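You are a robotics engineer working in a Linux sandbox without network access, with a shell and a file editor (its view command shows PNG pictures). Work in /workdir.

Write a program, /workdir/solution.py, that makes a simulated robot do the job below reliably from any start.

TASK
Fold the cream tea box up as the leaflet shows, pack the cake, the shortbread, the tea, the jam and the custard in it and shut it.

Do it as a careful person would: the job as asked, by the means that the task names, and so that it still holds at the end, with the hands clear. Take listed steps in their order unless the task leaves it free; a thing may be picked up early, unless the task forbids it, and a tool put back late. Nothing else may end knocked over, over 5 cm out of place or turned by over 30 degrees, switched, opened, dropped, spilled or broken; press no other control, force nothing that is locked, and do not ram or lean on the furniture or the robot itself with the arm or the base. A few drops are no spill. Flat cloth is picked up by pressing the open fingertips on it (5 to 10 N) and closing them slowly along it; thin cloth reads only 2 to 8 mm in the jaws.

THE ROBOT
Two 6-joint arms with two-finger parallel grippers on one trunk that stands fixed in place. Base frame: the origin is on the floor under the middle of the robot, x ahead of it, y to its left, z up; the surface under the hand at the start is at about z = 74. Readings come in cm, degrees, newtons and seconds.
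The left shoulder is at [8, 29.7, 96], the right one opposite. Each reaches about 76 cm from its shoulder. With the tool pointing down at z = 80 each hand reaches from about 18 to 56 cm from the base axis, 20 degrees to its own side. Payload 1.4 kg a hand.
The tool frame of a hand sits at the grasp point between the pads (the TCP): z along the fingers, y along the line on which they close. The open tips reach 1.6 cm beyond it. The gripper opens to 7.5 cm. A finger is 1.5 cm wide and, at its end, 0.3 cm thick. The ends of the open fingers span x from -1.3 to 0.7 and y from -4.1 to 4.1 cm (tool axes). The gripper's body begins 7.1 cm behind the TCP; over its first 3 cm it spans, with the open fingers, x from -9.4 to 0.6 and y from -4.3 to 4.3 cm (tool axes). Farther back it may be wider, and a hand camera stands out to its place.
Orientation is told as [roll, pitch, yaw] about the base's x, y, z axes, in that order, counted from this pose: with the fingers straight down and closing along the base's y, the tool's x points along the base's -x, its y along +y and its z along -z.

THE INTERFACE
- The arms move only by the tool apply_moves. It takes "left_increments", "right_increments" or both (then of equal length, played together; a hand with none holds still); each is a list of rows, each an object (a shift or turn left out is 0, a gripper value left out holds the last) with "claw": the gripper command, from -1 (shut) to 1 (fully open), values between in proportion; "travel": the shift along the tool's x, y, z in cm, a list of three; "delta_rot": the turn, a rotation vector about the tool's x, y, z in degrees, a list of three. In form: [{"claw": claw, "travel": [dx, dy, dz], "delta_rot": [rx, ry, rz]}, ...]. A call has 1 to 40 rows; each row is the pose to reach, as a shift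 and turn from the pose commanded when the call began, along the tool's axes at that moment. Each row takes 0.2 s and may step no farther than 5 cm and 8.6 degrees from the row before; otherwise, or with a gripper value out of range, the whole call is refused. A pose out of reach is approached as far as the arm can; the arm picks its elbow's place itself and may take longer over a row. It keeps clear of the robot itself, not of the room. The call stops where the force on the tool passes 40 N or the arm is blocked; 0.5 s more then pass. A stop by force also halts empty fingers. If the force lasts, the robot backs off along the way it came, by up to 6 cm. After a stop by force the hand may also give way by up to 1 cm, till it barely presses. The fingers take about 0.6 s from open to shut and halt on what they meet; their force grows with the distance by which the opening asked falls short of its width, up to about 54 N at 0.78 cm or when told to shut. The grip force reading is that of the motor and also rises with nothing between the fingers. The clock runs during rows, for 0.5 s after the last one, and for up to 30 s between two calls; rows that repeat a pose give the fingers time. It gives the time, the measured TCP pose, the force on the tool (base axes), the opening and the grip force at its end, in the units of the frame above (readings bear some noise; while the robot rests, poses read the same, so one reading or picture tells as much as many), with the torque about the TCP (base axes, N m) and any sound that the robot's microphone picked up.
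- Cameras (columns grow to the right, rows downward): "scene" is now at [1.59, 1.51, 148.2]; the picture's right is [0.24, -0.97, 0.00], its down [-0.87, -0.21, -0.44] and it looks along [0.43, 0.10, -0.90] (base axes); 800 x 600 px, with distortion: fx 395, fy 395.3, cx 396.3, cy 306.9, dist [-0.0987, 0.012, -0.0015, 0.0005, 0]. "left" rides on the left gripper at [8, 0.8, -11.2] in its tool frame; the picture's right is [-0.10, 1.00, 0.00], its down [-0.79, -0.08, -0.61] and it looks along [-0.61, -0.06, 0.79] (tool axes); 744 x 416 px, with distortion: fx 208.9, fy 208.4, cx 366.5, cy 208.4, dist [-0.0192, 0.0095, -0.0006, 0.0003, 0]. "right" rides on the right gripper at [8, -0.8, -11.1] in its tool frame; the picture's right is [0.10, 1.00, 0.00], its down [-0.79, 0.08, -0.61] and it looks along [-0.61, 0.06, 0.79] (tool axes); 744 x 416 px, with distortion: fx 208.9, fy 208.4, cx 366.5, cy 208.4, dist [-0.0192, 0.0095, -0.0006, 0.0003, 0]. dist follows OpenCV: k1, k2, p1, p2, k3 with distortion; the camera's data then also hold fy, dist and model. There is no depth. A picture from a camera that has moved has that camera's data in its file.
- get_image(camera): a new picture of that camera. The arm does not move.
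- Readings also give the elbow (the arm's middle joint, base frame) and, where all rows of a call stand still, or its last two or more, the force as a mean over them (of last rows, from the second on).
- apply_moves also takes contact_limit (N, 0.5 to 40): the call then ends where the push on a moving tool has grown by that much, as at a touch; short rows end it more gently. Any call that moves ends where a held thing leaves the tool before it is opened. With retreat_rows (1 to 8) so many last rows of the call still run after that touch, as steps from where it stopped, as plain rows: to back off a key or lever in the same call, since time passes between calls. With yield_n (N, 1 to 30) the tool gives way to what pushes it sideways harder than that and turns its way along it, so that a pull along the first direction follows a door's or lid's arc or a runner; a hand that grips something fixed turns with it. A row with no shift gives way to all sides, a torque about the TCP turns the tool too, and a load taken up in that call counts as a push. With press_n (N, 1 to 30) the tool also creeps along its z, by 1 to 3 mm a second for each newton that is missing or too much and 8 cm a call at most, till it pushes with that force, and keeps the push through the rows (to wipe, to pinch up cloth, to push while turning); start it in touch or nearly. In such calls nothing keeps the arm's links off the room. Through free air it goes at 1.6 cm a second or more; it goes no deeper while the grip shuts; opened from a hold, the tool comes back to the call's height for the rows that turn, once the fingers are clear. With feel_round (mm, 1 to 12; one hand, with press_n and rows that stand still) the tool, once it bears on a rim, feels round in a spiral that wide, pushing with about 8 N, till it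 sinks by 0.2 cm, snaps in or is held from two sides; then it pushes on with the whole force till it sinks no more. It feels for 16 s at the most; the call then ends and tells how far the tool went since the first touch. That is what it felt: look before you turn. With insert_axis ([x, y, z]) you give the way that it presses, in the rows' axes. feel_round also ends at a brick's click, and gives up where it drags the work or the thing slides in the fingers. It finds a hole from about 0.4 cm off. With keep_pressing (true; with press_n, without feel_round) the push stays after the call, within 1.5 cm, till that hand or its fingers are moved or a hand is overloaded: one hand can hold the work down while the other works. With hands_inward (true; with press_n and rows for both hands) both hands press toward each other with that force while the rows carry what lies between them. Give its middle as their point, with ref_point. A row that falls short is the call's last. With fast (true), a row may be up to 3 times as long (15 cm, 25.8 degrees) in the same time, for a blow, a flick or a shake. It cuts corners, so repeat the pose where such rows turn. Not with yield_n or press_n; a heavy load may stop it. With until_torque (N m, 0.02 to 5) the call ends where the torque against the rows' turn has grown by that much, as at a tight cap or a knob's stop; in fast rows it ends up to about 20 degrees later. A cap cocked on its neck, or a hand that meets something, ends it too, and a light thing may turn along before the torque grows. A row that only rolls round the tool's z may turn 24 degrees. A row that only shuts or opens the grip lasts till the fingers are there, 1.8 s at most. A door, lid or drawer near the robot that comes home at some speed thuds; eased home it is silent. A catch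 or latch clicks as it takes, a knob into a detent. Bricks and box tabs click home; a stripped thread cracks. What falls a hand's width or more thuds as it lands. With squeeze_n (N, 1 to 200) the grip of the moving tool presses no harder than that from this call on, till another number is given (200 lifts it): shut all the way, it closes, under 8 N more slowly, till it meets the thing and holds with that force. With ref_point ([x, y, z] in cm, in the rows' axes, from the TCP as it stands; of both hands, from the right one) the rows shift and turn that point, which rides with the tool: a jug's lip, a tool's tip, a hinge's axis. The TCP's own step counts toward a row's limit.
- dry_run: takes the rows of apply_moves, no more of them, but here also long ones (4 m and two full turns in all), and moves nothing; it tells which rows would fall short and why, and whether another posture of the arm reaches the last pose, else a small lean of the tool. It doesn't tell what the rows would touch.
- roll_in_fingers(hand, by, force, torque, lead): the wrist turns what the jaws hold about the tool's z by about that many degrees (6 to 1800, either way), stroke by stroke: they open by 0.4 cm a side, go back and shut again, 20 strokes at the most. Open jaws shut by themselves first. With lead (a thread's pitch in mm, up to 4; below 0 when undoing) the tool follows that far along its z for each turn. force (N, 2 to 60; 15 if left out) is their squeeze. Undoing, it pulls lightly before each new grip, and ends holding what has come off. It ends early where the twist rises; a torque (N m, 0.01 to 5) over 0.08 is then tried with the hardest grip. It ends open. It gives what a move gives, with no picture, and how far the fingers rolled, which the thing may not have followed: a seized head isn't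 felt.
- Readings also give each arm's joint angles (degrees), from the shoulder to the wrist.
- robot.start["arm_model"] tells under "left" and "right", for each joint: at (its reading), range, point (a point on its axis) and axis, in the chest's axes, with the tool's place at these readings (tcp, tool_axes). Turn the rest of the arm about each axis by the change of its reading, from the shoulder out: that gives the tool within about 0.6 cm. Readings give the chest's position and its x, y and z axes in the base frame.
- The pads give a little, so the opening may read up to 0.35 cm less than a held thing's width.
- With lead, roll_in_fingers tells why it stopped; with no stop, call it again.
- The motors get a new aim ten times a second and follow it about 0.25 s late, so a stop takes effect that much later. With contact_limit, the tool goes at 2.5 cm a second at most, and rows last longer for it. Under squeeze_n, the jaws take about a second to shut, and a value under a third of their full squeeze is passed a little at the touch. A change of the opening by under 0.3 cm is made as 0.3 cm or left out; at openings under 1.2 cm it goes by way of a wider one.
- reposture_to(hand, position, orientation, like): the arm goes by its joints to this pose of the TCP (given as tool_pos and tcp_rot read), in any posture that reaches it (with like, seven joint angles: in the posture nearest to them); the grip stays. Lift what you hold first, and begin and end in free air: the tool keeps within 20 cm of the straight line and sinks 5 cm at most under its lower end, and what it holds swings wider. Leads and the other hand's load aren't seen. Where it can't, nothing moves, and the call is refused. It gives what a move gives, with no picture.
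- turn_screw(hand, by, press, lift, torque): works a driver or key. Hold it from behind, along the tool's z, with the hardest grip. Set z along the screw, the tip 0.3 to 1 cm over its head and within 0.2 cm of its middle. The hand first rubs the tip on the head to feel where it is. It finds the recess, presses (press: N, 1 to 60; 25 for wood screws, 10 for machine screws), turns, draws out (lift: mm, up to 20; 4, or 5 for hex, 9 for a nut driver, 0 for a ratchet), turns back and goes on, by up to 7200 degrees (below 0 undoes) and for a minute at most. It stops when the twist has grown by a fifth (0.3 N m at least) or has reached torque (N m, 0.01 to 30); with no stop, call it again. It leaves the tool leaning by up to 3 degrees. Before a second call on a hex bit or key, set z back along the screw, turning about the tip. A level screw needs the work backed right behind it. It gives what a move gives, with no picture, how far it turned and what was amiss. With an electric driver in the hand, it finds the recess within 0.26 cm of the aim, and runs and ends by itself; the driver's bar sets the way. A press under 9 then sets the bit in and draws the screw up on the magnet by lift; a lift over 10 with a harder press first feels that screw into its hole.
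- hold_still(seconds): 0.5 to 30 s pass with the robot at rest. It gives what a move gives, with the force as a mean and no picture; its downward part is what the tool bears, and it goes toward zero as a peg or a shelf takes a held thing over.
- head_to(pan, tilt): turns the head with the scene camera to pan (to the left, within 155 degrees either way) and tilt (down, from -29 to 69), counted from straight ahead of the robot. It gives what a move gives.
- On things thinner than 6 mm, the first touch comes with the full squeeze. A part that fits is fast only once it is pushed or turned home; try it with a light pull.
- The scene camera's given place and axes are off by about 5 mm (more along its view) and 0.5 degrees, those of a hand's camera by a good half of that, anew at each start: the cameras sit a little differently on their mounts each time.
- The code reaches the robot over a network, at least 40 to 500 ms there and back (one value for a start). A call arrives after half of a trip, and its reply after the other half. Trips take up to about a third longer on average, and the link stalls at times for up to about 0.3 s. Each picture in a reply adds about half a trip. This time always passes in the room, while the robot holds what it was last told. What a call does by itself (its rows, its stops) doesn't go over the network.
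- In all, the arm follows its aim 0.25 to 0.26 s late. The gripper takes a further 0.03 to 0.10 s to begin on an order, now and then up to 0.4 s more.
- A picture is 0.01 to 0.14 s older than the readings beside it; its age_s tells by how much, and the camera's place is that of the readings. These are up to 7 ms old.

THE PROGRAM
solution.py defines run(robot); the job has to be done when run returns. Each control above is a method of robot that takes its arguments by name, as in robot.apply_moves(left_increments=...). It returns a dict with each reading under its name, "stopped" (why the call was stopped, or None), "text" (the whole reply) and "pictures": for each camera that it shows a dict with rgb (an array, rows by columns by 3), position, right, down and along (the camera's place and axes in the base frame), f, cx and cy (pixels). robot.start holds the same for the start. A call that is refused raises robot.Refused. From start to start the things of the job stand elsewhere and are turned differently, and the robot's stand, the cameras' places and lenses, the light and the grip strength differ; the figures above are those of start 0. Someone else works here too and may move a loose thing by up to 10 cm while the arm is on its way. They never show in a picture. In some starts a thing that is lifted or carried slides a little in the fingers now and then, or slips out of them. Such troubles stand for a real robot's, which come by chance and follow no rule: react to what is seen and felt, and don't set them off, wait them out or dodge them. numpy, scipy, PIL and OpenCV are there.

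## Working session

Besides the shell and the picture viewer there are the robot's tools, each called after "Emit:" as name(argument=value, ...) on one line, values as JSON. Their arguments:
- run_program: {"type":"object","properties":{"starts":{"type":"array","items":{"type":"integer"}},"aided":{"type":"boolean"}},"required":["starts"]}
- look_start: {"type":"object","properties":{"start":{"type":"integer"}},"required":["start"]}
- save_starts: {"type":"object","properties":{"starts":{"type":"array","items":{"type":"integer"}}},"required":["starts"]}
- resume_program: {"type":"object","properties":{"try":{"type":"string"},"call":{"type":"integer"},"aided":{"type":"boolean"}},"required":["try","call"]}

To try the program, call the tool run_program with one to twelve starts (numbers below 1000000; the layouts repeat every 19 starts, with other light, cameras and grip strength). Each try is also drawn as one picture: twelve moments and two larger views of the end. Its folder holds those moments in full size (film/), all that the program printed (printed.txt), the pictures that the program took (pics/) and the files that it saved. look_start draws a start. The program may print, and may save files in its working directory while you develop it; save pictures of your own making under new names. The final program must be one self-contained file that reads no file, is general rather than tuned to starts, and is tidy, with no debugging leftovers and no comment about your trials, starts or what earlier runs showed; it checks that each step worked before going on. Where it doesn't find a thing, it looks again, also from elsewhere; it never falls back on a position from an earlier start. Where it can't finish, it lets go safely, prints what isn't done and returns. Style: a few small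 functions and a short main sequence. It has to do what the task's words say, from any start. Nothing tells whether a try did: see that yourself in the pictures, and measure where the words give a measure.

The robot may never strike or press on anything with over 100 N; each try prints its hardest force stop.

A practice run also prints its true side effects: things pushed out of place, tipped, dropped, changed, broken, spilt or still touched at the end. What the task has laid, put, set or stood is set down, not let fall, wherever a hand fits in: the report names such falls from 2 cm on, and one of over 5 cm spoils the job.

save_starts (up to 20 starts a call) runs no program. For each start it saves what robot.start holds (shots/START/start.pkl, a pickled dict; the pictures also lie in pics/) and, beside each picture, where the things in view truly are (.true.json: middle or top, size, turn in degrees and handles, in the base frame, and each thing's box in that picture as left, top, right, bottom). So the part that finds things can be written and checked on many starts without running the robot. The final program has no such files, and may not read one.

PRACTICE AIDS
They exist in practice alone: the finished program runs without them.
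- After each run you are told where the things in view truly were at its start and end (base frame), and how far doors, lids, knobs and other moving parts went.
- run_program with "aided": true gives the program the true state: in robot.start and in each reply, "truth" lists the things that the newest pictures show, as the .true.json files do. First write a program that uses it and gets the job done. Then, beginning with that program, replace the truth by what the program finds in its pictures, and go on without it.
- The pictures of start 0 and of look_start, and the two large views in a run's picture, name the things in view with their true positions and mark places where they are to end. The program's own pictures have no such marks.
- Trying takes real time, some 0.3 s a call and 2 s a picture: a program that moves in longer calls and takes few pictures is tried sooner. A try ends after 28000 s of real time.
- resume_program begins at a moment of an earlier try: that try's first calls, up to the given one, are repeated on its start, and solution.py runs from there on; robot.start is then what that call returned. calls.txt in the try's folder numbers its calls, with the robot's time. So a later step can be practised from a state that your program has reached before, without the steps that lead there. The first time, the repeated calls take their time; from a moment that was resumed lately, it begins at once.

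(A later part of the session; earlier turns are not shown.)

View /workdir/runs/064_start9/film.png

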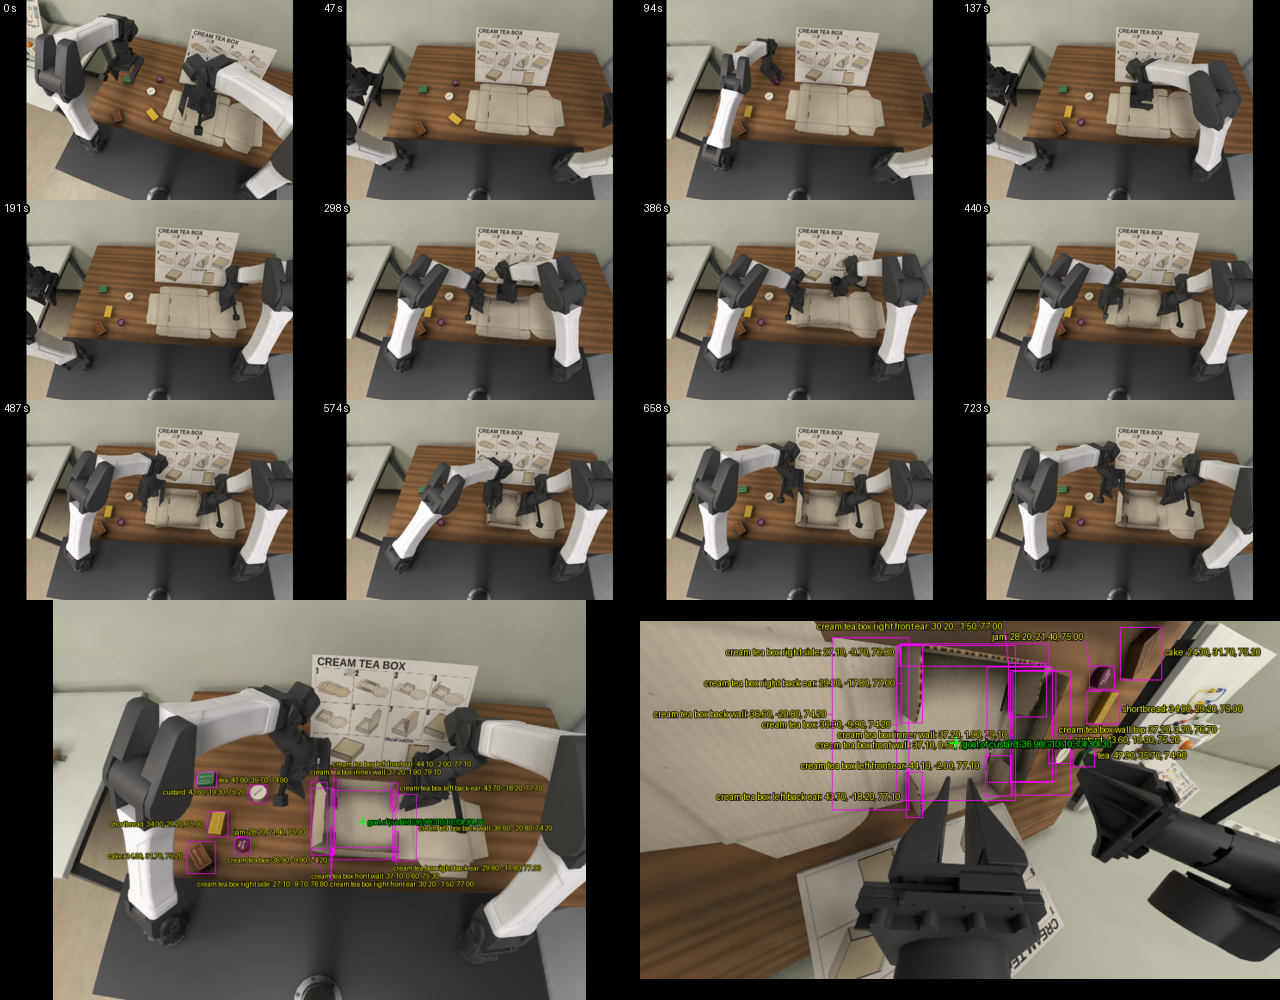

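```bash
cd /workdir && awk '/^#6 slide_box/,/^#14/' runs/064_start9/moves.log | cut -c1-200 | head -70
```

```text
#6 slide_box c64 t109
#6 slide the box into place c65 t111
67 drag+5 r aim [-0. -1. 1.5] tips [-3.3 -1.1 1.4] [4.2 -1.1 1.5] F [-5. -3. 1.] w 7.5 0.0 |
68 drag+5 r aim [-0. -1. 1.5] tips [-3.4 -0.9 1.5] [4.1 -1. 1.6] F [-4. -2. 2.] w 7.5 0.1 |
69 drag+5 r aim [-0. -1. 1.5] tips [-3.7 -1. 1.6] [3.8 -1. 1.6] F [-1. -1. 1.] w 7.5 0.0 |
70 drag+5 r aim [-0. -1. 0.3] tips [-3.8 -1. 0.4] [3.6 -0.9 0.3] F [3. 1. 19.] w 7.47 0.1 |
71 drag+18 r aim [-2.7 -2. 0.3] tips [-6. -1.8 0.3] [1.4 -1.5 0.4] F [8. 3. 14.] w 7.43 0.0 | [37.7 -11. -2.]
72 drag+18 r aim [-1. -1.6 0.3] tips [-4. -1.1 0.3] [3.4 -1.1 0.4] F [8. 5. 15.] w 7.43 0.1 | [37.5 -11. -2.]
73 drag+22 r aim [-0.1 -0.9 0.4] tips [-3.4 -0.6 0.4] [4.1 -0.5 0.4] F [-1. -2. 10.] w 7.5 0.1 |
74 drag+23 r aim [-0.1 -0.9 9.] tips [-3.4 -0.7 8.9] [4.1 -0.5 9.] F [0. 0. -2.] w 7.5 0.1 |
 look 76 0.99 0 [37.5 -11. -2.] err [0.5 0.5 0.9]
78 drag+5 r aim [-0. -1. 1.5] tips [-3.4 -0.9 1.3] [4.1 -0.8 1.3] F [3. 3. -2.] w 7.5 0.1 |
79 drag+5 r aim [-0. -1. 1.5] tips [-3.6 -1.1 1.3] [3.9 -1.1 1.4] F [4. 2. -2.] w 7.5 0.0 |
80 drag+5 r aim [-0. -1. 0.3] tips [-3.7 -1.1 0.3] [3.8 -1. 0.4] F [2. 2. 19.] w 7.47 0.0 |
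81 drag+18 r aim [-0.9 -1.6 0.3] tips [-4.2 -1.3 0.2] [3.2 -1.2 0.4] F [8. 6. 16.] w 7.43 0.0 |
82 drag+22 r aim [0. -1.1 0.3] tips [-3.2 -0.7 0.3] [4.3 -0.6 0.5] F [-2. -2. 11.] w 7.5 0.1 |
83 drag+23 r aim [0. -1. 9.] tips [-3. -0.8 8.9] [4.5 -0.7 9.1] F [1. 0. -2.] w 7.5 0.1 |
 look 85 0.99 0 [37.5 -11. -2.] err [0.5 0.5 1.]
87 drag+5 r aim [-0. -1. 1.5] tips [-3.2 -0.7 1.4] [4.3 -0.7 1.5] F [-4. -2. 1.] w 7.5 0.1 |
88 drag+5 r aim [0. -1. 1.5] tips [-3.7 -1. 1.3] [3.8 -1. 1.3] F [3. 2. -2.] w 7.5 0.0 |
89 drag+5 r aim [-0. -1. 0.3] tips [-4. -1.1 0.3] [3.4 -1.1 0.2] F [0. -0. 19.] w 7.47 0.1 |
90 drag+18 r aim [-0.9 -1.5 0.3] tips [-4.5 -1.3 0.3] [2.9 -1.2 0.3] F [8. 5. 15.] w 7.43 0.0 |
91 drag+22 r aim [-0.3 -1.1 0.3] tips [-3.6 -0.7 0.3] [3.9 -0.7 0.4] F [-2. -3. 10.] w 7.47 0.1 |
92 drag+23 r aim [-0.3 -1.1 9.] tips [-3.6 -0.7 9.1] [3.9 -0.7 9.2] F [0. -1. -1.] w 7.5 0.1 |
 look 94 0.99 0 [37.5 -11. -2.] err [0.4 0.5 1.]
96 drag+5 r aim [-0. -1. 1.5] tips [-3.4 -0.9 1.5] [4.1 -0.9 1.5] F [-3. -2. 2.] w 7.5 0.0 |
97 drag+5 r aim [0. -1. 1.5] tips [-3.5 -0.8 1.5] [4. -0.9 1.6] F [-3. -2. 2.] w 7.5 0.0 |
98 drag+5 r aim [0. -1. 1.5] tips [-3.7 -0.9 1.5] [3.8 -0.9 1.5] F [-1. -1. 2.] w 7.5 0.1 |
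99 drag+5 r aim [-0. -1. 0.3] tips [-3.9 -1. 0.3] [3.6 -1. 0.2] F [1. 0. 20.] w 7.47 0.0 |
100 drag+18 r aim [-0.9 -1.5 0.3] tips [-4.3 -1.3 0.2] [3.1 -1.3 0.4] F [8. 5. 16.] w 7.43 0.1 |
101 drag+22 r aim [-0.1 -1. 0.3] tips [-3.3 -0.6 0.3] [4.2 -0.5 0.4] F [-2. -1. 11.] w 7.5 0.0 |
102 drag+23 r aim [-0.1 -1. 9.] tips [-3.3 -0.8 9.] [4.2 -0.6 9.1] F [0. -0. -2.] w 7.5 0.1 |
 look 104 0.99 0 [37.4 -11. -2.] err [0.5 0.5 1.]
106 drag+5 r aim [-0. -1. 1.5] tips [-3.3 -0.8 1.4] [4.2 -0.8 1.5] F [-4. -3. 1.] w 7.5 0.0 |
107 drag+5 r aim [0. -1. 1.5] tips [-3.4 -0.7 1.5] [4.1 -0.7 1.6] F [-3. -2. 1.] w 7.5 0.0 |
108 drag+5 r aim [-0. -1. 1.5] tips [-3.7 -0.9 1.5] [3.8 -0.9 1.6] F [-1. -1. 1.] w 7.5 0.2 |
109 drag+5 r aim [-0. -1. 0.3] tips [-3.9 -1.1 0.3] [3.6 -1.1 0.2] F [1. 2. 18.] w 7.47 0.0 |
110 drag+18 r aim [-0.9 -1.5 0.3] tips [-4.4 -1.3 0.2] [3. -1.2 0.3] F [8. 4. 16.] w 7.43 0.1 |
111 drag+22 r aim [-0.2 -1.1 0.3] tips [-3.4 -0.7 0.3] [4. -0.7 0.4] F [-1. -2. 10.] w 7.47 0.1 |
112 drag+23 r aim [-0.2 -1.1 9.] tips [-3.4 -0.9 9.] [4.1 -0.8 9.1] F [1. -1. -2.] w 7.5 0.0 |
 look 114 0.99 0 [37.4 -11.1 -2.] err [0.5 0.6 1.]
124 feel+2 r aim [-0. -20. 1.5] tips [0.1 -20. 1.3] F [0. -0. -3.] w 0.0 39.6 |
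125 feel+2 r aim [-0. -20. 0.3] tips [0.3 -19.9 0.1] F [1. -1. 12.] w 0.0 38.4 |
126 feel+4 r aim [0. -20. 5.] tips [1.3 -19.9 5.5] F [-1. -0. -1.] w 0.0 38.9 |
128 feel+2 r aim [-0. -3. 1.5] tips [0.3 -3. 1.4] F [-5. -2. 2.] w 0.0 38.6 |
129 feel+2 r aim [0. -3. 1.5] tips [0.1 -3. 1.4] F [-2. -1. 0.] w 0.0 39.3 |
130 feel+2 r aim [-0. -3. 0.3] tips [0.1 -3. 0.2] F [-1. 0. 13.] w 0.0 39.1 |
131 feel+4 r aim [-0. -3. 5.] tips [1. -2.5 5.5] F [-1. -1. -2.] w 0.0 38.8 |
140 feel+2 l aim [-0. 11. 1.5] tips [-0.3 10.9 1.4] F [-5. 5. 1.] w 0.0 31.9 |
141 feel+2 l aim [-0. 11. 1.5] tips [0.1 10.9 1.6] F [-6. 8. 0.] w 0.0 32.2 |
142 feel+2 l aim [-0. 11. 0.3] tips [-0.1 11. -0.] F [-0. 0. 13.] w 0.0 32.1 |
143 feel+4 l aim [0. 11. 5.] tips [0.2 10.8 4.6] F [-0. 0. -1.] w 0.0 32.1 |
 look 145 0.96 0 [37.4 -11.1 -2.] err [0.6 0.8 1.3]
#14 fold the left side c145 t226
```

```bash
cd /workdir && awk '/^#19/,/look 347/' runs/064_start9/moves.log | cut -c1-200
```

```text
#19 lift the front edge c230 t417
232 hold+8 r aim [-2.5 -6.8 0.3] tips [-2.5 -7. 0.] F [0. -4. 21.] w 0.0 39.6 | [37.3 -10.8 -2.]
234 pry+11 l aim [-2.3 16. 1.4] tips [-2. 19.8 1.3] [-2. 12.3 1.5] F [-5. 3. 2.] w 7.5 0.0 |
235 pry+11 l aim [-2.3 16. 1.4] tips [-2.1 19.8 1.3] [-2.1 12.3 1.5] F [-4. 2. 1.] w 7.5 0.0 |
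236 pry+11 l aim [-2.3 16. 1.4] tips [-2.4 19.7 1.3] [-2.4 12.2 1.6] F [-3. 3. 2.] w 7.5 0.0 |
237 pry+11 l aim [-2.3 16. 0.2] tips [-2.5 19.8 -0.4] [-2.5 12.3 -0.2] F [2. -1. 22.] w 7.47 0.1 |
238 pry+12 l aim [-2.3 15.8 0.2] tips [-2.5 19.4 -0.3] [-2.6 12.9 -0.2] F [-2. 5. 21.] w 6.53 12.7 |
239 pry+14 l aim [-2.5 15. 2.] tips [-2.8 17.7 3.1] [-2.6 13.5 0.2] F [1. -1. 15.] w 5.08 0.0 | top:5
240 pry+16 l aim [-2.3 16. 0.2] tips [-2.7 21.2 -0.1] [-2.6 13.8 -0.2] F [2. 2. 16.] w 7.43 0.1 |
241 pry+17 l aim [-2.3 16. 8.] tips [-1.6 19.8 7.8] [-1.6 12.4 8.1] F [1. 1. -2.] w 7.45 0.0 |
 look 243 0.87 32 [37.2 -10.7 -2.] err [0.6 0.9 1.4] top:5/4
245 pry+11 l aim [-2.3 16. 1.4] tips [-1.8 19.3 1.3] [-1.8 11.8 1.6] F [-4. 4. 2.] w 7.45 0.1 |
246 pry+11 l aim [-2.3 16. 1.4] tips [-2.3 19.6 1.2] [-2.3 12.2 1.4] F [2. -2. -1.] w 7.45 0.0 |
247 pry+11 l aim [-2.3 16. 0.2] tips [-2.5 19.8 -0.4] [-2.5 12.4 -0.2] F [2. -1. 21.] w 7.43 0.0 |
248 pry+12 l aim [-2.3 15.8 0.2] tips [-2.5 19.1 -0.4] [-2.5 12.7 -0.3] F [-1. 3. 20.] w 6.37 6.6 |
249 pry+14 l aim [-2.4 15. 2.] tips [-2.5 17.7 3.2] [-2.6 13.3 0.1] F [3. -2. 18.] w 5.38 13.7 | top:29 inner:15
250 pry+16 l aim [-2.3 16. 0.2] tips [-2.6 21. -0.] [-2.5 13.5 -0.1] F [2. 0. 18.] w 7.47 0.0 | top:7 inner:0
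251 pry+17 l aim [-2.3 16. 8.] tips [-1.7 19.8 7.4] [-1.7 12.3 7.7] F [1. -0. -3.] w 7.5 0.1 |
 look 253 0.88 33 [37.2 -10.7 -2.] err [0.6 1. 1.3] top:7/7
255 pry+11 l aim [-2.3 16. 1.4] tips [-2.2 19.6 1.1] [-2.2 12.1 1.3] F [3. -3. -2.] w 7.5 0.1 | [37.2 -10.6 -2.]
256 pry+11 l aim [-2.3 16. 1.4] tips [-2.7 19.8 1.] [-2.7 12.3 1.2] F [4. -4. -2.] w 7.5 0.1 |
257 pry+11 l aim [-2.3 16. 1.4] tips [-2.5 19.8 1.4] [-2.5 12.4 1.6] F [0. 1. -3.] w 7.5 0.0 |
258 pry+11 l aim [-2.3 16. 0.2] tips [-2.5 19.9 -0.4] [-2.5 12.4 -0.2] F [1. -0. 19.] w 7.5 0.0 |
259 pry+12 l aim [-2.3 15.7 0.2] tips [-2.5 19.2 -0.3] [-2.5 12.7 -0.1] F [-1. 3. 17.] w 6.42 6.8 |
260 pry+14 l aim [-2.4 15. 1.9] tips [-2.5 17.9 3.1] [-2.6 13.5 0.2] F [-3. 5. 16.] w 5.22 14.7 | top:28 inner:17
261 pry+16 l aim [-2.3 16. 0.2] tips [-4.1 21.2 0.1] [-4.2 13.7 -0.1] F [2. 0. 15.] w 7.47 0.0 | top:6 inner:1
262 pry+17 l aim [-2.3 16. 8.] tips [-1.8 19.7 8.] [-2. 12.2 8.3] F [-1. 1. -2.] w 7.5 0.0 |
 look 264 0.89 33 [37.2 -10.5 -2.] err [0.6 0.9 1.3] top:8/8
266 pry+11 l aim [-2.3 15.9 0.2] tips [-2.3 19.9 -0.4] [-2.4 12.4 -0.2] F [-0. -0. 20.] w 7.47 0.1 |
267 pry+12 l aim [-2.3 15.7 0.2] tips [-2.5 19.1 -0.3] [-2.5 12.8 -0.2] F [-2. 3. 17.] w 6.3 2.5 | top:8
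268 pry+14 l aim [-2.4 15. 1.9] tips [-2.4 17.8 3.1] [-2.5 13.3 0.2] F [-1. 3. 17.] w 5.34 14.3 | top:30 inner:16
269 pry+16 l aim [-2.3 15.9 0.2] tips [-3.7 21.1 0.] [-3.7 13.6 -0.1] F [3. 2. 18.] w 7.47 0.1 | top:8 inner:1
270 pry+17 l aim [-2.3 15.9 8.] tips [-1.9 19.7 7.6] [-2. 12.3 7.9] F [0. 1. -2.] w 7.5 0.1 |
 look 272 0.86 34 [37.2 -10.5 -2.] err [0.6 1. 1.3] top:8/11
#20 fold the left front ear c272 t486
274 swing_ear+17 l aim [9.7 13. 1.3] tips [12.3 13. 1.1] [7.3 13. 1.1] F [-1. -0. 2.] w 4.99 0.0 |
275 swing_ear+18 l aim [5.4 12.6 1.3] tips [7.1 12.7 0.6] [3.1 12.7 0.6] F [6. -2. -2.] w 4.0 0.3 | [37.1 -10.4 -2.] LFE:27
276 swing_ear+18 l aim [3.1 10. 1.3] tips [5.1 10. 1.] [1.1 10. 1.1] F [3. -0. -2.] w 4.0 0.0 | LS:89 LFE:73
277 swing_ear+18 l aim [3.2 7.2 1.3] tips [5.5 7.2 2.1] [1.5 7.2 2.] F [-5. 5. 2.] w 4.0 0.0 | LS:81 LFE:109
278 swing_ear+19 l aim [10.4 14.3 1.3] tips [14. 14.2 2.4] [8.9 14.2 2.2] F [-6. 2. 1.] w 5.11 0.1 | LFE:54
279 swing_ear+21 l aim [9.7 8.8 1.3] tips [12.5 8.6 1.5] [6. 8.6 1.6] F [-6. 3. 0.] w 6.51 0.0 | LFE:91
280 swing_ear+21 l aim [9.6 6.8 1.3] tips [13.1 6.9 1.3] [6.3 6.9 1.2] F [-7. 5. 3.] w 6.81 0.1 | LFE:115
281 swing_ear+21 l aim [8.8 4.7 1.3] tips [10. 5.6 1.] [7.9 5.6 1.] F [-6. 5. 2.] w 2.02 0.3 | LS:84 LFE:152
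283 swing_ear+23 l aim [9.3 11.8 7.7] tips [12.9 11.7 7.1] [5.8 11.7 7.2] F [1. -1. -3.] w 7.04 0.0 | [37.1 -10.3 -1.] LFE:85
 look 285 0.74 13 [37.1 -10.3 -1.] err [0.5 1. 0.9] LFE:85/1 RS:83/72
#21 fold the right front ear c285 t509
287 swing_ear+17 l aim [-9.7 13. 1.3] tips [-7.1 12.9 1.4] [-12.1 12.9 1.3] F [-0. 1. 3.] w 5.04 0.0 | LS:81
288 swing_ear+18 l aim [-5.4 12.6 1.3] tips [-3.2 12.1 1.3] [-7.3 12.1 1.3] F [-5. 2. 2.] w 4.07 0.3 | RS:91 RFE:33
289 swing_ear+18 l aim [-3.1 10. 1.3] tips [-1.1 10. 1.4] [-5.1 10. 1.4] F [-3. 3. 2.] w 4.05 0.4 | RFE:72
290 swing_ear+18 l aim [-3.2 7.2 1.3] tips [-0.9 7.1 1.4] [-5. 7.1 1.4] F [-3. 3. 2.] w 4.05 0.0 | RFE:110
291 swing_ear+19 l aim [-10.4 14.3 1.3] tips [-8.1 14.8 1.] [-13.1 14.8 1.] F [4. -1. -4.] w 5.06 0.1 | RS:88 RFE:54
292 swing_ear+21 l aim [-9.7 8.8 1.3] tips [-5.9 8.2 1.7] [-12.4 8.2 1.6] F [-2. 4. 2.] w 6.55 0.0 | RFE:94
293 swing_ear+21 l aim [-9.6 6.8 1.3] tips [-6.1 6.6 1.5] [-13. 6.6 1.4] F [-2. 4. 2.] w 6.88 0.6 | RFE:116
294 swing_ear+21 l aim [-8.8 4.7 1.3] tips [-8.2 5.6 0.7] [-10.3 5.6 0.8] F [-2. 5. 2.] w 2.14 0.1 | RFE:147
296 swing_ear+23 l aim [-9.3 11.8 7.7] tips [-5.4 11.8 7.8] [-12.6 11.8 7.7] F [-1. -0. -2.] w 7.25 0.0 | RS:83 RFE:82
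 look 298 0.71 10 [37.1 -10.3 -1.] err [0.5 1.1 0.9] RFE:82/10
#22 lock the front wall c298 t530
300 scoop_front+4 l aim [0. 17.6 2.8] tips [0.3 20.3 0.5] [0.3 14.8 5.2] F [0. -0. 2.] w 7.25 0.0 |
301 scoop_front+4 l aim [0. 17.2 2.2] tips [0.1 19.9 -0.1] [0.1 14.4 4.6] F [-1. 2. 4.] w 7.25 0.0 |
302 scoop_front+5 l aim [0. 14.5 2.2] tips [0.2 17.8 -0.1] [0.3 12.3 4.5] F [-3. 4. 2.] w 7.27 1.1 | top:11
303 scoop_front+6 l aim [0. 6.8 10.] tips [0.4 9.4 9.3] [0.3 5.2 11.1] F [-5. 6. 0.] w 4.62 0.8 | TILT 3 z 74.5 front:66 top:21 inner:9 back:3 RFE:85
304 scoop_front+9 l aim [0. 4. 9.3] tips [0.3 6.2 8.5] [0.3 1.9 10.3] F [-5. 7. 1.] w 4.62 0.9 | front:91 back:0 LFE:92 RFE:92
305 scoop_front+9 l aim [0. 2.8 6.8] tips [0.2 4.6 7.] [0.2 0.4 8.9] F [2. 2. 6.] w 4.6 0.1 | top:48 inner:15 LFE:100 RFE:102
307 scoop_front+11 l aim [0. 12.1 13.] tips [-0. 13.4 11.8] [-0. 9.2 13.7] F [0. -1. -2.] w 4.6 0.0 | front:51 top:26 inner:4 LFE:85 RFE:82
 look 309 0.8 28 [37. -10.2 -1.] err [0.5 0.9 1.] front:51/50 top:26/26 inner:4/7
311 roll_front+12 l aim [0. 15.4 8.8] tips [0.2 18.5 9.1] [0.2 12.5 9.] F [-5. 5. 1.] w 6.0 0.1 | front:53
312 roll_front+12 l aim [0. 13.3 9.2] tips [0.2 16.3 9.3] [0.2 10.3 9.2] F [-5. 5. -0.] w 6.0 0.1 | front:64 top:29 RFE:84
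313 roll_front+12 l aim [0. 11.3 9.] tips [-0. 14.3 9.1] [0. 8.3 9.1] F [-5. 6. 1.] w 6.0 0.0 | front:75 top:31 RFE:87
314 roll_front+12 l aim [0. 9.5 8.2] tips [-0. 12.5 8.6] [-0. 6.5 8.6] F [-6. 6. 0.] w 6.0 0.1 | front:86 top:35 inner:6 LFE:89 RFE:89
315 roll_front+12 l aim [0. 8. 7.1] tips [0. 10.9 7.4] [0. 4.9 7.4] F [-6. 7. 3.] w 5.98 0.0 | front:91 top:49 inner:12 LFE:98 RFE:98
316 roll_front+12 l aim [0. 7.1 5.6] tips [0.1 10.6 6.8] [0.1 4.6 6.8] F [-5. 8. 8.] w 5.98 0.1 | inner:20 RFE:100
317 roll_front+13 l aim [0. 6.6 4.6] tips [-0. 10. 5.8] [-0. 4.3 5.7] F [-4. 9. 10.] w 5.63 0.1 | top:44 inner:48 RFE:97
318 roll_front+13 l aim [0. 6.6 3.5] tips [-0.1 9.3 5.2] [-0.1 4.4 5.2] F [2. 4. 13.] w 4.95 0.0 | top:39 inner:64 LFE:96 RFE:96
319 roll_front+13 l aim [0. 6.8 2.7] tips [-0.2 8. 3.6] [-0.2 4. 3.7] F [2. 1. 12.] w 3.98 8.1 | top:36 inner:86 LFE:93 RFE:93
320 roll_front+13 l aim [0. 7.1 2.1] tips [-0. 8.1 3.] [-0. 4.7 3.1] F [2. -1. 14.] w 3.43 4.9 | inner:98
321 roll_front+16 l aim [0. 7.8 1.] tips [0.1 8.3 2.2] [0. 5.5 2.3] F [1. -1. 9.] w 2.81 5.1 | front:89 top:44 inner:105 LFE:90 RS:86 RFE:90
322 roll_front+16 l aim [0. 7.8 0.8] tips [-0.1 8.1 1.4] [-0.2 6.7 1.4] F [-1. -0. 8.] w 1.47 3.6 | top:54 inner:118 RS:88
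323 roll_front+16 l aim [0. 7.8 0.8] tips [-0.2 8.1 0.5] [-0.2 7.2 0.5] F [-0. -0. 8.] w 0.87 18.7 | top:59 inner:120
324 roll_front+18 l aim [0. 7.8 8.1] tips [0.1 8.2 4.2] [0.1 4.1 4.3] F [1. -4. -7.] w 4.09 6.8 | TILT 9 z 75.4 front:86 top:36 inner:102 back:9
 look 326 0.7 8.1 [37. -10.3 -1.] err [0.7 1. 0.6] front:86/91 top:36/10 inner:103/7 back:10/-1 RS:88/72
328 roll_front+11 l aim [-0. 5.9 5.1] tips [-0.2 9. 5.8] [-0.2 3. 5.7] F [-3. 3. 6.] w 5.98 0.4 | [37. -10. -1.] front:47 inner:81 back:0 LFE:85 RFE:85
329 roll_front+11 l aim [-0. 5.9 5.1] tips [-0.2 9.3 5.4] [-0.2 3.3 5.4] F [3. -3. 10.] w 5.98 0.1 | front:44 inner:84
330 roll_front+11 l aim [-0. 5.9 5.1] tips [-0.3 9.2 5.5] [-0.3 3.2 5.4] F [-8. 7. 7.] w 5.98 0.5 |
331 roll_front+11 l aim [-0. 5.9 5.1] tips [-0.3 9.2 5.4] [-0.3 3.2 5.4] F [2. -1. 8.] w 5.98 0.2 |
332 roll_front+12 l aim [0. 7.6 2.6] tips [-0.2 11.2 2.9] [-0.2 5.2 2.9] F [-1. 1. 4.] w 5.98 0.4 | front:10 top:42 inner:105 LFE:82 RFE:82
333 roll_front+12 l aim [-0. 7.8 2.5] tips [-0.3 11. 1.5] [-0.3 5. 1.5] F [-6. 5. 3.] w 5.98 0.2 | front:-0 top:47 inner:119
334 roll_front+12 l aim [0. 7.9 2.4] tips [-0.2 11.1 1.7] [-0.2 5.1 1.6] F [5. -4. 2.] w 5.98 1.4 |
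335 roll_front+12 l aim [0. 8. 2.3] tips [-0.2 11.1 1.7] [-0.2 5.1 1.7] F [5. -5. 0.] w 5.98 0.5 | LFE:84
336 roll_front+12 l aim [-0. 8.1 2.3] tips [-0.2 11.3 2.] [-0.2 5.3 1.9] F [3. -3. 1.] w 5.98 0.4 | inner:113
337 roll_front+12 l aim [-0. 8.2 2.2] tips [-0.2 11.3 2.3] [-0.2 5.3 2.2] F [4. -5. 0.] w 5.98 0.7 | inner:110
338 roll_front+13 l aim [-0. 7.2 1.9] tips [-0. 10. 2.6] [-0. 5.4 2.6] F [-4. 5. 3.] w 4.53 0.6 | front:13 LFE:87 RFE:87
339 roll_front+13 l aim [0. 7.2 2.] tips [0.2 8.5 2.1] [0.2 5.4 2.1] F [-6. 7. 3.] w 3.15 0.1 | front:16 top:49 inner:118
340 roll_front+13 l aim [-0. 7.1 2.] tips [0.3 8.2 2.1] [0.3 5.4 2.1] F [-2. 4. 3.] w 2.83 0.1 | front:19 LFE:89 RFE:89
341 roll_front+13 l aim [0. 7.1 2.1] tips [0.3 8.2 1.9] [0.3 5.4 2.] F [3. -1. 3.] w 2.81 0.1 | inner:120
342 roll_front+16 l aim [0. 7.8 1.] tips [-0.5 7.5 0.6] F [1. -3. 1.] w 0.0 27.9 | front:14 top:30 inner:69 LFE:95 RFE:82
343 roll_front+16 l aim [-0. 7.8 0.8] tips [-0.6 7.5 0.5] F [1. -1. 3.] w 0.0 27.0 |
344 roll_front+16 l aim [-0. 7.8 0.8] tips [-0.6 7.6 0.5] F [1. -1. 2.] w 0.0 27.9 |
345 roll_front+18 l aim [0. 7.8 8.1] tips [0.1 9.1 7.1] [0.1 5.1 7.2] F [-1. 0. -4.] w 4.0 0.0 | LFE:85
 look 347 0.76 46 [37. -10. -1.] err [0.5 1.3 0.8] front:14/20 top:30/58 inner:69/31
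```

```bash
cd /workdir && grep -l click runs/*/printed.txt runs/*/*.log 2>/dev/null; ls ex | tr '\n' ' '; ls src_old7; grep -n "def .*front\|def roll\|def lock\|def seat" -r src_old7 ex | head -20
```

```text
runs/046_start9/printed.txt
e1.py e10.py e11.py e12.py e13.py e14.py e15.py e16.py e17.py e18.py e19.py e2.py e20.py e3.py e4.py e5.py e6.py e7.py e8.py e9.py a_geo.py
b_see.py
c_move.py
d_prep.py
dbg.py
dev.py
e_fold.py
f_pack.py
src_old7/f_pack.py:127:def hold_front(rig, hand):
src_old7/b_see.py:205:    def seat(self, camera):
src_old7/e_fold.py:162:def scoop_front(rig, hand):
src_old7/e_fold.py:183:def roll_front(rig, hand):
ex/e9.py:1:def T(rig): return f"{tang('front'):.1f} {tang('top'):.1f} {tang('inner'):.1f}"
```

```bash
cd /workdir && sed -n 183,215p src_old7/e_fold.py; for r in 043 044 045 046; do echo == $r; cut -c1-170 runs/${r}_start9/printed.txt | tail -32; done
```

```text
def roll_front(rig, hand):
    """Rolls the inner wall over the ears with the inner finger, and pinches it till its tabs click."""
    crease = Crease(rig, 'front', (0, 0), -X_AXIS)
    above = crease.way((7.5, 11.5), 6, -1)
    rig.go(hand, above, 12)
    rig.settle(hand, above)
    rig.trace(hand, [crease.way(place, 6, -1) for place in ((7, 7.6), (4, 7.6), (1.5, 8.3), (0, 8.6))])
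    tips(rig, hand, 'behind')
    for a in np.radians([25, 45, 65, 90]):
        rig.trace(hand, [crease.way((0.5 - 3.8 * np.sin(a), 5.4 + 3.5 * np.cos(a)), 6, -1, 0, (0, -2 * np.sin(a)))])
        tips(rig, hand, 'over')
    for a in np.radians([15, 35, 55, 70]):
        place = np.array([-0.5 - 3.0 * np.cos(a), 5.4 - 3.2 * np.sin(a)])
        rig.trace(hand, [crease.way(place, np.interp(a, (0.6, 1.22), (2.2, 1.0)) - place[0], -1, 0, (0, -2))])
        tips(rig, hand, 'down')
    rig.move(hand, [crease.way((-0.35, 2.0), 0.5, 0)], 1, 3, squeeze_n=25)
    tips(rig, hand, 'pinch')
    rig.move(hand, [crease.way((-0.35, 2.0), 4, 0)], 1, 2)
    tips(rig, hand, 'let go')
== 043
up 89.8 69.6 108.7 l aim [-0.4  8.5  3. ] tips [-1.  10.3  3. ] [-1.   7.8  2.9] F [ 5.9 -4.6 -1.3] w 2.48 0.1  | 202 [37.9 -9.4 -4. ] err [ 1.  -0.4  2. ] tilt 0 front:9
pinch 89.8 69.6 107.4 l aim [-0.4  8.5  3. ] tips [-1.4  9.8  2.8] [-1.4  8.7  2.8] F [ 3.8 -2.9 -0.2] w 1.06 6.5  | 203 [37.9 -9.1 -4. ] err [ 1.  -0.7  2. ] tilt 0 fron
push 12 89.8 69.7 107.4 l aim [-0.4  8.5  3. ] tips [-1.3  9.8  2.6] [-1.4  8.7  2.5] F [ 2.5 -4.4  8.1] w 1.06 6.5  | 204 [37.9 -9.1 -4. ] err [ 1.  -0.7  2. ] tilt 0 fr
push 20 89.8 69.8 107.5 l aim [-0.4  8.5  3. ] tips [-1.4  9.9  2. ] [-1.4  8.8  2. ] F [ 1.9 -1.1 11.4] w 1.06 7.6  | 205 [37.9 -9.1 -4. ] err [ 1.  -0.7  2. ] tilt 0 fr
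   !! 206 ['stopped in row 5 (left hand): the force on the tool passed its limit at 40 N (the readings are from after the stop); the commanded pose is now the measured on
push 26 90.4 75.7 104.6 l aim [-2.   9.7 -0. ] tips [-2.  10.1 -0. ] [-2.   9.2 -0.1] F [-0.9  1.5  1.2] w 0.9 19.5  | 206 [37.9 -8.7 -3. ] err [ 1.  -1.1  1. ] tilt 0 fr
push 32 90.4 75.7 104.6 l aim [-0.4  8.5  3. ] tips [-2.1 10.1 -0.3] [-2.1  9.2 -0.3] F [ 2.2 -2.  15.2] w 0.9 20.0  | 207 [37.9 -8.7 -3. ] err [ 1.  -1.1  1. ] tilt 0 fr
let go 89.7 76.1 104.1 l aim [-2.1  9.7 -0.3] tips [-2.  11.4  0. ] [-2.   8.9 -0. ] F [ 6.5 -3.1  0.2] w 2.51 0.2  | 208 [37.8 -8.7 -3. ] err [ 1.1 -1.1  1. ] tilt 0 fro
=== MARK pinch | 208 [37.8 -8.7 -3. ] err [ 1.1 -1.1  1. ] tilt 0 front:90 top:76 inner:104 LS:88? LFE:90 LBE:94 RS:89? RFE:90 RBE:94
== 044
up 89.6 76.1 102.9 l aim [-1.6  8.2  8. ] tips [-1.9 10.   7.9] [-1.8  7.   7.8] F [ 1.1  0.5 -2.1] w 3.01 0.1  | 209 [37.8 -8.6 -3. ] err [0.6 0.7 0. ] tilt 0 front:90 t
above 89.6 76.1 102.9 l aim [-1.   7.8  6.9] tips [-0.8  7.7  6.9] F [-2.1  2.   0.9] w 0.0 38.5  | 212 [37.8 -8.6 -3. ] err [0.6 0.8 0. ] tilt 0 front:90 top:76 inner:10
push 3 89.6 76.4 102.6 l aim [-1.   7.8  5.7] tips [-1.3  8.1  5.1] F [ 2.7 -1.7  6.7] w 0.0 38.3  | 213 [37.8 -8.6 -3. ] err [0.6 0.8 0. ] tilt 0 front:90 top:76 inner:1
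push 8 89.6 76.8 102.3 l aim [-1.   7.8  5.7] tips [-1.3  8.1  5.1] F [ 3.8 -4.7 10.4] w 0.0 38.6  | 214 [37.8 -8.6 -3. ] err [0.6 0.8 0. ] tilt 0 front:90 top:77 inner:1
push 14 89.6 77.5 101.6 l aim [-1.   7.8  5.7] tips [-1.3  8.2  5. ] F [ 3.2 -2.9 17.2] w 0.0 38.7  | 215 [37.8 -8.6 -3. ] err [0.6 0.8 0. ] tilt 0 front:90 top:78 inner:
push 20 89.6 78.3 100.8 l aim [-1.   7.8  5.7] tips [-1.4  8.2  4.9] F [-0.2  0.3 20.8] w 0.0 39.3  | 216 [37.8 -8.6 -3. ] err [0.6 0.8 0. ] tilt 0 front:90 top:78 inner:
push 26 89.6 79.5 99.6 l aim [-1.   7.8  5.7] tips [-1.5  8.3  4.7] F [-0.3  0.2 25.7] w 0.0 39.4  | 217 [37.8 -8.6 -3. ] err [0.6 0.8 0. ] tilt 0 front:90 top:80 inner:1
off 89.6 79.8 99.3 l aim [-1.   7.8  7.6] tips [-1.  8.  7.] F [ 3.  -2.6 -1.3] w 0.0 39.0  | 218 [37.8 -8.6 -3. ] err [0.6 0.8 0. ] tilt 0 front:90 top:80 inner:99 LS:88
=== MARK pressed | 218 [37.8 -8.6 -3. ] err [0.6 0.8 0. ] tilt 0 front:90 top:80 inner:99 LS:88? LFE:90 LBE:94 RS:89? RFE:90 RBE:94
== 045
   !! 221 ['right hand out of reach, approached as far as the arm can: row 13 (row 13: the arm would meet the other arm; short by 0.4 cm and 2.0 degrees)']
   !! 222 ['right hand out of reach, approached as far as the arm can: row 1 (row 1: the arm would meet the other arm; short by 1.4 cm and 4.0 degrees)']
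   !! 223 ['right hand out of reach, approached as far as the arm can: row 1 (row 1: the arm would meet the other arm; short by 1.5 cm and 4.0 degrees)']
   !! 224 ['right hand out of reach, approached as far as the arm can: row 1 (row 1: the arm would meet the other arm; short by 1.6 cm and 4.0 degrees)']
   !! 225 ['right hand out of reach, approached as far as the arm can: row 1 (row 1: the arm would meet the other arm; short by 1.6 cm and 4.0 degrees)']
above 89.6 79.8 99.3 r aim [0.5 6.1 9.1] tips [-0.2  6.2  9.1] [1.3 6.  9. ] F [-5.9 -5.5 -0.4] w 1.52 0.1  | 225 [37.8 -8.6 -3. ] err [0.6 0.8 0. ] tilt 0 front:90 top:8
   !! 226 ['right hand out of reach, approached as far as the arm can: row 1 (row 1: the arm would meet the other arm; short by 1.7 cm and 3.0 degrees)']
push 3 89.6 79.8 99.3 r aim [0.6 6.1 9.1] tips [-0.2  6.2  9.1] [1.3 6.  9.1] F [-6.1 -5.4 -0.8] w 1.52 0.0  | 226 [37.8 -8.6 -3. ] err [0.6 0.8 0. ] tilt 0 front:90 top:
   !! 227 ['right hand out of reach, approached as far as the arm can: row 1 (row 1: the arm would meet the other arm; short by 2.1 cm and 3.0 degrees)']
push 8 89.6 79.8 99.3 r aim [0.6 6.1 9.1] tips [-0.2  6.2  9.1] [1.3 6.  9.1] F [-5.4 -5.5 -0.6] w 1.52 0.1  | 227 [37.8 -8.6 -3. ] err [0.6 0.8 0. ] tilt 0 front:90 top:
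   !! 228 ['right hand out of reach, approached as far as the arm can: row 1 (row 1: the arm would meet the other arm; short by 2.3 cm and 3.0 degrees)']
push 14 89.6 79.8 99.3 r aim [0.6 6.1 9.1] tips [-0.2  6.2  9.1] [1.3 6.  9.1] F [-4.8 -5.9 -0.1] w 1.52 0.0  | 228 [37.8 -8.6 -3. ] err [0.6 0.8 0. ] tilt 0 front:90 top
   !! 229 ['right hand out of reach, approached as far as the arm can: row 1 (row 1: the arm would meet the other arm; short by 1.9 cm and 2.0 degrees)']
push 20 89.6 79.8 99.3 r aim [0.5 6.  8.4] tips [-0.3  6.1  8.4] [1.2 5.9 8.4] F [-3.2 -3.5  0.2] w 1.52 0.0  | 229 [37.8 -8.6 -3. ] err [0.6 0.8 0. ] tilt 0 front:90 top
   !! 230 ['right hand out of reach, approached as far as the arm can: row 1 (row 1: the arm would meet the other arm; short by 3.0 cm and 3.0 degrees)']
push 26 89.6 79.8 99.3 r aim [0.5 6.  8.4] tips [-0.3  6.1  8.4] [1.2 5.9 8.4] F [-2.6 -3.8  0.8] w 1.52 0.0  | 230 [37.8 -8.6 -3. ] err [0.6 0.8 0. ] tilt 0 front:90 top
   !! 231 ['right hand out of reach, approached as far as the arm can: row 1 (row 1: the arm would meet the other arm; short by 3.5 cm and 4.0 degrees)']
push 32 89.6 79.8 99.3 r aim [0.5 6.  8.4] tips [-0.3  6.1  8.4] [1.2 5.9 8.4] F [-3.7 -3.6  1.2] w 1.52 0.1  | 231 [37.8 -8.6 -3. ] err [0.6 0.8 0. ] tilt 0 front:90 top
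   !! 232 ['right hand out of reach, approached as far as the arm can: row 1 (row 1: the arm would meet the other arm; short by 1.5 cm and 3.0 degrees)']
off 89.6 79.8 99.3 r aim [0.5 6.  8.4] tips [-0.3  6.1  8.4] [1.2 5.9 8.4] F [-2.7 -3.4  0.1] w 1.52 0.1  | 232 [37.8 -8.6 -3. ] err [0.6 0.8 0. ] tilt 0 front:90 top:80 
=== MARK pressed | 232 [37.8 -8.6 -3. ] err [0.6 0.8 0. ] tilt 0 front:90 top:80 inner:99 LS:89 LFE:90? LBE:94 RS:89 RFE:90 RBE:94
== 046
above 89.6 79.8 99.3 r aim [0.  7.6 6.8] tips [-0.6  7.5  6.9] [0.9 7.5 6.9] F [-5.6 -5.9 -0.9] w 1.52 0.0  | 223 [37.8 -8.6 -3. ] err [0.6 0.8 0. ] tilt 0 front:90 top:8
   !! 224 ['heard: click, click']
push 3 89.7 81.1 98.0 r aim [-0.   7.6  5.6] tips [-0.7  7.3  5.5] [0.8 7.3 5.5] F [-0.4 -0.   6.3] w 1.52 0.1  | 224 [37.8 -8.6 -3. ] err [0.6 0.8 0. ] tilt 0 front:90 t
push 8 89.7 81.1 98.0 r aim [-0.   7.6  5.6] tips [-0.8  7.4  5.5] [0.7 7.4 5.5] F [-2.4 -0.9 10.3] w 1.52 0.1  | 225 [37.8 -8.6 -3. ] err [0.6 0.8 0. ] tilt 0 front:90 t
push 14 89.8 81.3 97.8 r aim [-0.   7.6  5.6] tips [-0.9  7.3  5.4] [0.6 7.3 5.4] F [-1.1  0.1 17.2] w 1.52 0.0  | 226 [37.8 -8.6 -3. ] err [0.6 0.8 0. ] tilt 0 front:90 
push 20 90.5 86.4 92.9 r aim [-0.   7.6  5.6] tips [-0.9  7.2  5.3] [0.6 7.2 5.3] F [-0.5  0.6 21. ] w 1.52 0.0  | 227 [37.8 -8.6 -3. ] err [0.6 0.8 0. ] tilt 0 front:90 
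push 26 90.5 89.5 89.8 r aim [-0.   7.6  5.6] tips [-1.   7.   5.1] [0.5 7.  5.1] F [-1.6 -1.2 27.6] w 1.52 0.0  | 228 [37.8 -8.6 -3. ] err [0.6 0.8 0. ] tilt 0 front:90 
push 32 90.5 90.1 89.1 r aim [-0.   7.6  5.6] tips [-1.2  6.9  4.6] [0.4 6.9 4.6] F [ 1.8  2.5 31.1] w 1.52 0.0  | 229 [37.8 -8.6 -3. ] err [0.6 0.8 0. ] tilt 0 front:90 
off 89.5 90.2 89.0 r aim [-0.   7.6  7.6] tips [-0.6  7.3  7.3] [0.9 7.3 7.3] F [-0.7 -0.9 -1.8] w 1.52 0.1  | 230 [37.8 -8.6 -3. ] err [0.6 0.8 0. ] tilt 0 front:90 top:
=== MARK pressed | 230 [37.8 -8.6 -3. ] err [0.6 0.8 0. ] tilt 0 front:90 top:90 inner:89 LS:89 LFE:90? LBE:94 RS:89 RFE:90 RBE:94
```

```bash
cd /workdir && for r in 040 041 042; do echo == $r; cut -c1-230 runs/${r}_start9/printed.txt | sed 's/ err \[[^]]*\]//; s/tilt 0//' | tail -26; done; cat ex/e9.py
```

```text
== 040
R up l aim [0.2 6.6 1.1] tips [-0.3  9.2  0.7] [-0.2  5.2  0.7] F [ 0.8 -0.3 -1.8] w 4.0 0.3  | 202 [37.9 -8.5 -4. ]  front:87 top:63 inner:79 LS:88 LFE:89 LBE:94 RS:89? RFE:89 RBE:95
{'name': 'cream tea box', 'centre': [37.9, -8.5, 74.2], 'size': [19.3, 16.3, 0.3], 'yaw': 176.0, 'tilt': 0, 'foot_top_z': [74.0, 74.3], 'call': 202}
L up l aim [-0.   7.8  7.6] tips [-0.6  9.8  7.6] [-0.6  5.7  7.6] F [-0.1 -0.2 -2.4] w 4.07 4.4  | 203 [37.3 -7.9 -6. ] tilt 2 front:86 top:62 inner:79 back:-2 LS:88 LFE:89 LBE:94 RS:89? RFE:89 RBE:95
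{'name': 'cream tea box', 'centre': [37.3, -7.9, 80.8], 'size': [19.3, 16.3, 0.3], 'yaw': 174.0, 'tilt': 2, 'foot_top_z': [80.3, 81.3], 'call': 203}
   !! 204 ['stopped in row 1 (left hand): the held thing left the tool; the commanded pose is now the measured one']
L shut l aim [-0.7  8.   7.7] tips [-0.7  9.2  7.7] [-0.7  6.7  7.7] F [ 0.2 -0.9 -0.5] w 2.55 1.4  | 204 [37.3 -8.2 -6. ] tilt 10 front:88 top:63 inner:98 LS:89 LFE:90 LBE:94 RS:89? RFE:90 RBE:94
{'name': 'cream tea box', 'centre': [37.3, -8.2, 80.4], 'size': [19.3, 16.3, 0.3], 'yaw': 174.0, 'tilt': 10, 'foot_top_z': [78.5, 82.3], 'call': 204}
=== MARK up | 204 [37.3 -8.2 -6. ] tilt 10 front:88 top:63 inner:98 LS:89 LFE:90 LBE:94 RS:89? RFE:90 RBE:94
press l aim [-0.   7.7  6.2] tips [-0.6  8.7  6.2] [-0.6  7.8  6.1] F [ 0.  -0.5  1.8] w 0.85 51.6  | 205 [37.2 -8.9 -5. ] tilt 3 front:90 top:72 inner:108 back:-1 LS:88 LFE:90 LBE:94 RS:89? RFE:90 RBE:94
press l aim [-0.   7.7  5.2] tips [-0.3  8.4  5.6] [-0.3  7.6  5.6] F [-0.7  0.3  1.2] w 0.85 50.5  | 206 [37.6 -9.1 -5. ] tilt 4 front:90 top:72 inner:108 back:-1 LS:88 LFE:90 LBE:94 RS:89? RFE:90 RBE:94
press l aim [-0.   7.7  4.2] tips [-0.2  8.4  4.6] [-0.2  7.5  4.6] F [-0.5 -0.8  1.1] w 0.85 51.4  | 207 [37.6 -9.2 -5. ] tilt 4 front:90 top:72 inner:108 back:-1 LS:88 LFE:90 LBE:94 RS:89? RFE:90 RBE:94
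press l aim [-0.   7.7  3.2] tips [-0.3  8.4  3.6] [-0.3  7.6  3.6] F [-1.3  0.4  1.1] w 0.85 50.9  | 208 [37.6 -9.1 -5. ] tilt 4 front:90 top:72 inner:108 back:-1 LS:88 LFE:90 LBE:94 RS:89? RFE:90 RBE:94
top off l aim [-0.   7.7  7.6] tips [-0.3  8.5  7.3] [-0.3  7.7  7.3] F [ 0.4 -1.1 -1.6] w 0.85 50.6  | 209 [37.6 -9.1 -5. ] tilt 3 front:90 top:72 inner:108 back:-2 LS:88 LFE:90 LBE:94 RS:89? RFE:90 RBE:94
=== MARK pressed | 209 [37.6 -9.1 -5. ] tilt 3 front:90 top:72 inner:108 back:-2 LS:88 LFE:90 LBE:94 RS:89? RFE:90 RBE:94
== 041
pinch 30 90.0 70.3 109.8 l aim [-0.4  8.5  0.6] tips [-0.9  9.4  0.4] [-0.9  8.5  0.3] F [ 6.6 -5.3  0.1] w 0.85 34.7  | 202 [37.9 -9.4 -4. ]  front:90 top:70 inner:110 LS:88? LFE:90 LBE:94 RS:89 RFE:90 
let go 89.0 68.9 98.8 l aim [-0.4  8.5  0.6] tips [-0.8  9.8  0.4] [-0.8  7.8  0.4] F [ 6.8 -4.5  0.1] w 2.02 1.4  | 203 [38. -9. -4.]  front:89 top:69 inner:99 LS:88? LFE:90 LBE:94 RS:89 RFE:90 RBE:94
pinch 30 90.0 70.6 109.5 l aim [-0.4  8.5  0.6] tips [-0.9  9.4  0.4] [-0.9  8.6  0.4] F [ 4.9 -3.4  0.2] w 0.85 32.1  | 204 [38.  -9.3 -4. ]  front:90 top:71 inner:110 LS:88? LFE:90 LBE:94 RS:89 RFE:90 
push 30 90.0 70.8 109.4 l aim [-0.4  8.5  0.6] tips [-0.9  9.5  0.1] [-0.9  8.7  0.1] F [ 1.1 -2.1  7.8] w 0.85 32.1  | 205 [38.  -9.3 -4. ]  front:90 top:71 inner:109 LS:88? LFE:90 LBE:94 RS:89 RFE:90 R
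let go 88.9 69.4 98.0 l aim [-0.4  8.5  0.6] tips [-0.8 10.1  0.3] [-0.8  8.1  0.3] F [-1.4  1.  -0.2] w 2.05 0.7  | 206 [38.  -8.7 -4. ]  front:89 top:69 inner:98 LS:88? LFE:90 LBE:94 RS:89? RFE:90 RBE:
pinch 200 90.0 70.6 109.6 l aim [-0.4  8.5  0.6] tips [-0.8  9.6  0.3] [-0.8  8.7  0.3] F [ 1.8 -2.2  0.7] w 0.85 51.0  | 207 [38.  -9.2 -3. ]  front:90 top:71 inner:110 LS:88? LFE:90 LBE:93 RS:89 RFE:90
let go 89.0 69.1 98.8 l aim [-0.4  8.5  0.6] tips [-0.8 10.1  0.4] [-0.8  8.   0.4] F [ 2.  -1.4 -2.7] w 2.02 0.8  | 208 [38.1 -8.8 -3. ]  front:89 top:69 inner:99 LS:88? LFE:90 LBE:93 RS:89? RFE:90 RBE:
pinch 200 90.0 70.4 109.7 l aim [-0.4  8.5  0.6] tips [-0.8  9.6  0.4] [-0.8  8.7  0.4] F [ 4.  -2.9  0. ] w 0.85 36.9  | 209 [38.  -9.1 -3. ]  front:90 top:70 inner:110 LS:88? LFE:90 LBE:93 RS:88 RFE:90
push 200 90.0 70.7 109.4 l aim [-0.4  8.5  0.6] tips [-1.   9.6 -0. ] [-1.   8.8 -0.1] F [ 4.4 -3.9 14.7] w 0.85 36.3  | 210 [38.  -9.1 -3. ]  front:90 top:71 inner:109 LS:88? LFE:90 LBE:93 RS:88 RFE:90 
let go 88.9 69.4 98.2 l aim [-0.4  8.5  0.6] tips [-0.9 10.3  0.2] [-0.9  8.3  0.2] F [-0.   0.4 -0.4] w 2.05 1.5  | 211 [38.1 -8.4 -3. ]  front:89 top:69 inner:98 LS:88? LFE:90 LBE:93 RS:88? RFE:90 RBE:
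=== MARK pinch | 211 [38.1 -8.4 -3. ]  front:89 top:69 inner:98 LS:88? LFE:90 LBE:93 RS:88? RFE:90 RBE:94
== 042
up 89.8 69.6 108.7 l aim [-0.4  8.5  2. ] tips [-0.7 10.1  1.8] [-0.7  7.6  1.8] F [ 6.7 -5.3 -1.2] w 2.48 0.1  | 202 [37.9 -9.4 -4. ]  front:90 top:70 inner:109 LS:88? LFE:90 LBE:94 RS:89 RFE:90 RBE:95
pinch 90.0 70.5 109.6 l aim [-0.4  8.5  2. ] tips [-0.9  9.3  1.8] [-0.9  8.5  1.8] F [ 0.8 -1.5 -1.1] w 0.85 34.6  | 203 [37.9 -9.4 -4. ]  front:90 top:70 inner:110 LS:88? LFE:90 LBE:94 RS:89 RFE:90 RBE
push 10 10 90.0 70.5 109.6 l aim [-0.4  8.5  2. ] tips [-0.9  9.4  1.6] [-0.9  8.5  1.6] F [-2.2 -0.9  5.9] w 0.85 34.1  | 204 [37.9 -9.4 -4. ]  front:90 top:70 inner:110 LS:88? LFE:90 LBE:94 RS:89 RFE:9
push 10 18 90.0 70.6 109.6 l aim [-0.4  8.5  2. ] tips [-0.9  9.4  1.5] [-0.9  8.6  1.5] F [-1.4 -0.  13.5] w 0.85 34.7  | 205 [37.9 -9.4 -4. ]  front:90 top:71 inner:110 LS:88? LFE:90 LBE:94 RS:89 RFE:9
push 7 24 90.0 70.7 109.4 l aim [-0.4  8.5  2. ] tips [-0.9  9.4  1.3] [-0.9  8.6  1.3] F [-3.6  2.1 18.3] w 0.85 34.1  | 206 [37.9 -9.4 -4. ]  front:90 top:71 inner:109 LS:88? LFE:90 LBE:94 RS:89 RFE:90
let go 88.4 67.9 91.9 l aim [-0.4  8.5  2. ] tips [-0.7 10.2  1.5] [-0.6  7.8  1.4] F [ 1.9 -1.6 -2.3] w 2.48 2.0  | 207 [37.9 -8.6 -3. ]  front:88 top:68 inner:92 LS:88? LFE:90 LBE:94 RS:89? RFE:90 RBE:
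=== MARK pinch | 207 [37.9 -8.6 -3. ]  front:88 top:68 inner:92 LS:88? LFE:90 LBE:94 RS:89? RFE:90 RBE:94
def T(rig): return f"{tang('front'):.1f} {tang('top'):.1f} {tang('inner'):.1f}"
def run(robot):
    rig = begin(robot); L, R = rig.left, rig.right
    cheat(rig)
    rig.go(L, leaning(L, rig.spot(0, 36, 14), -X_AXIS), 10)
    R.aim = rig.belief.joints['right']
    release(rig, R, 9)
    way = leaning(R, rig.spot(0, 7.6, 5.6), -rig.belief.box()[1][:, 1], 1.5)
    rig.go(R, way.shifted(1.2 * Z_AXIS), 9)
    rig.settle(R, way.shifted(1.2 * Z_AXIS)); tips(rig, R, 'above ' + T(rig))
    for push in (3, 8, 14, 20, 26, 32):
        rig.move(R, [way.pressing(push)], 1, 4); tips(rig, R, f'push {push} ' + T(rig))
    rig.move(R, [way, way.shifted(2 * Z_AXIS)], 1, 4); tips(rig, R, 'off ' + T(rig))
    mark(rig, 'pressed')
```

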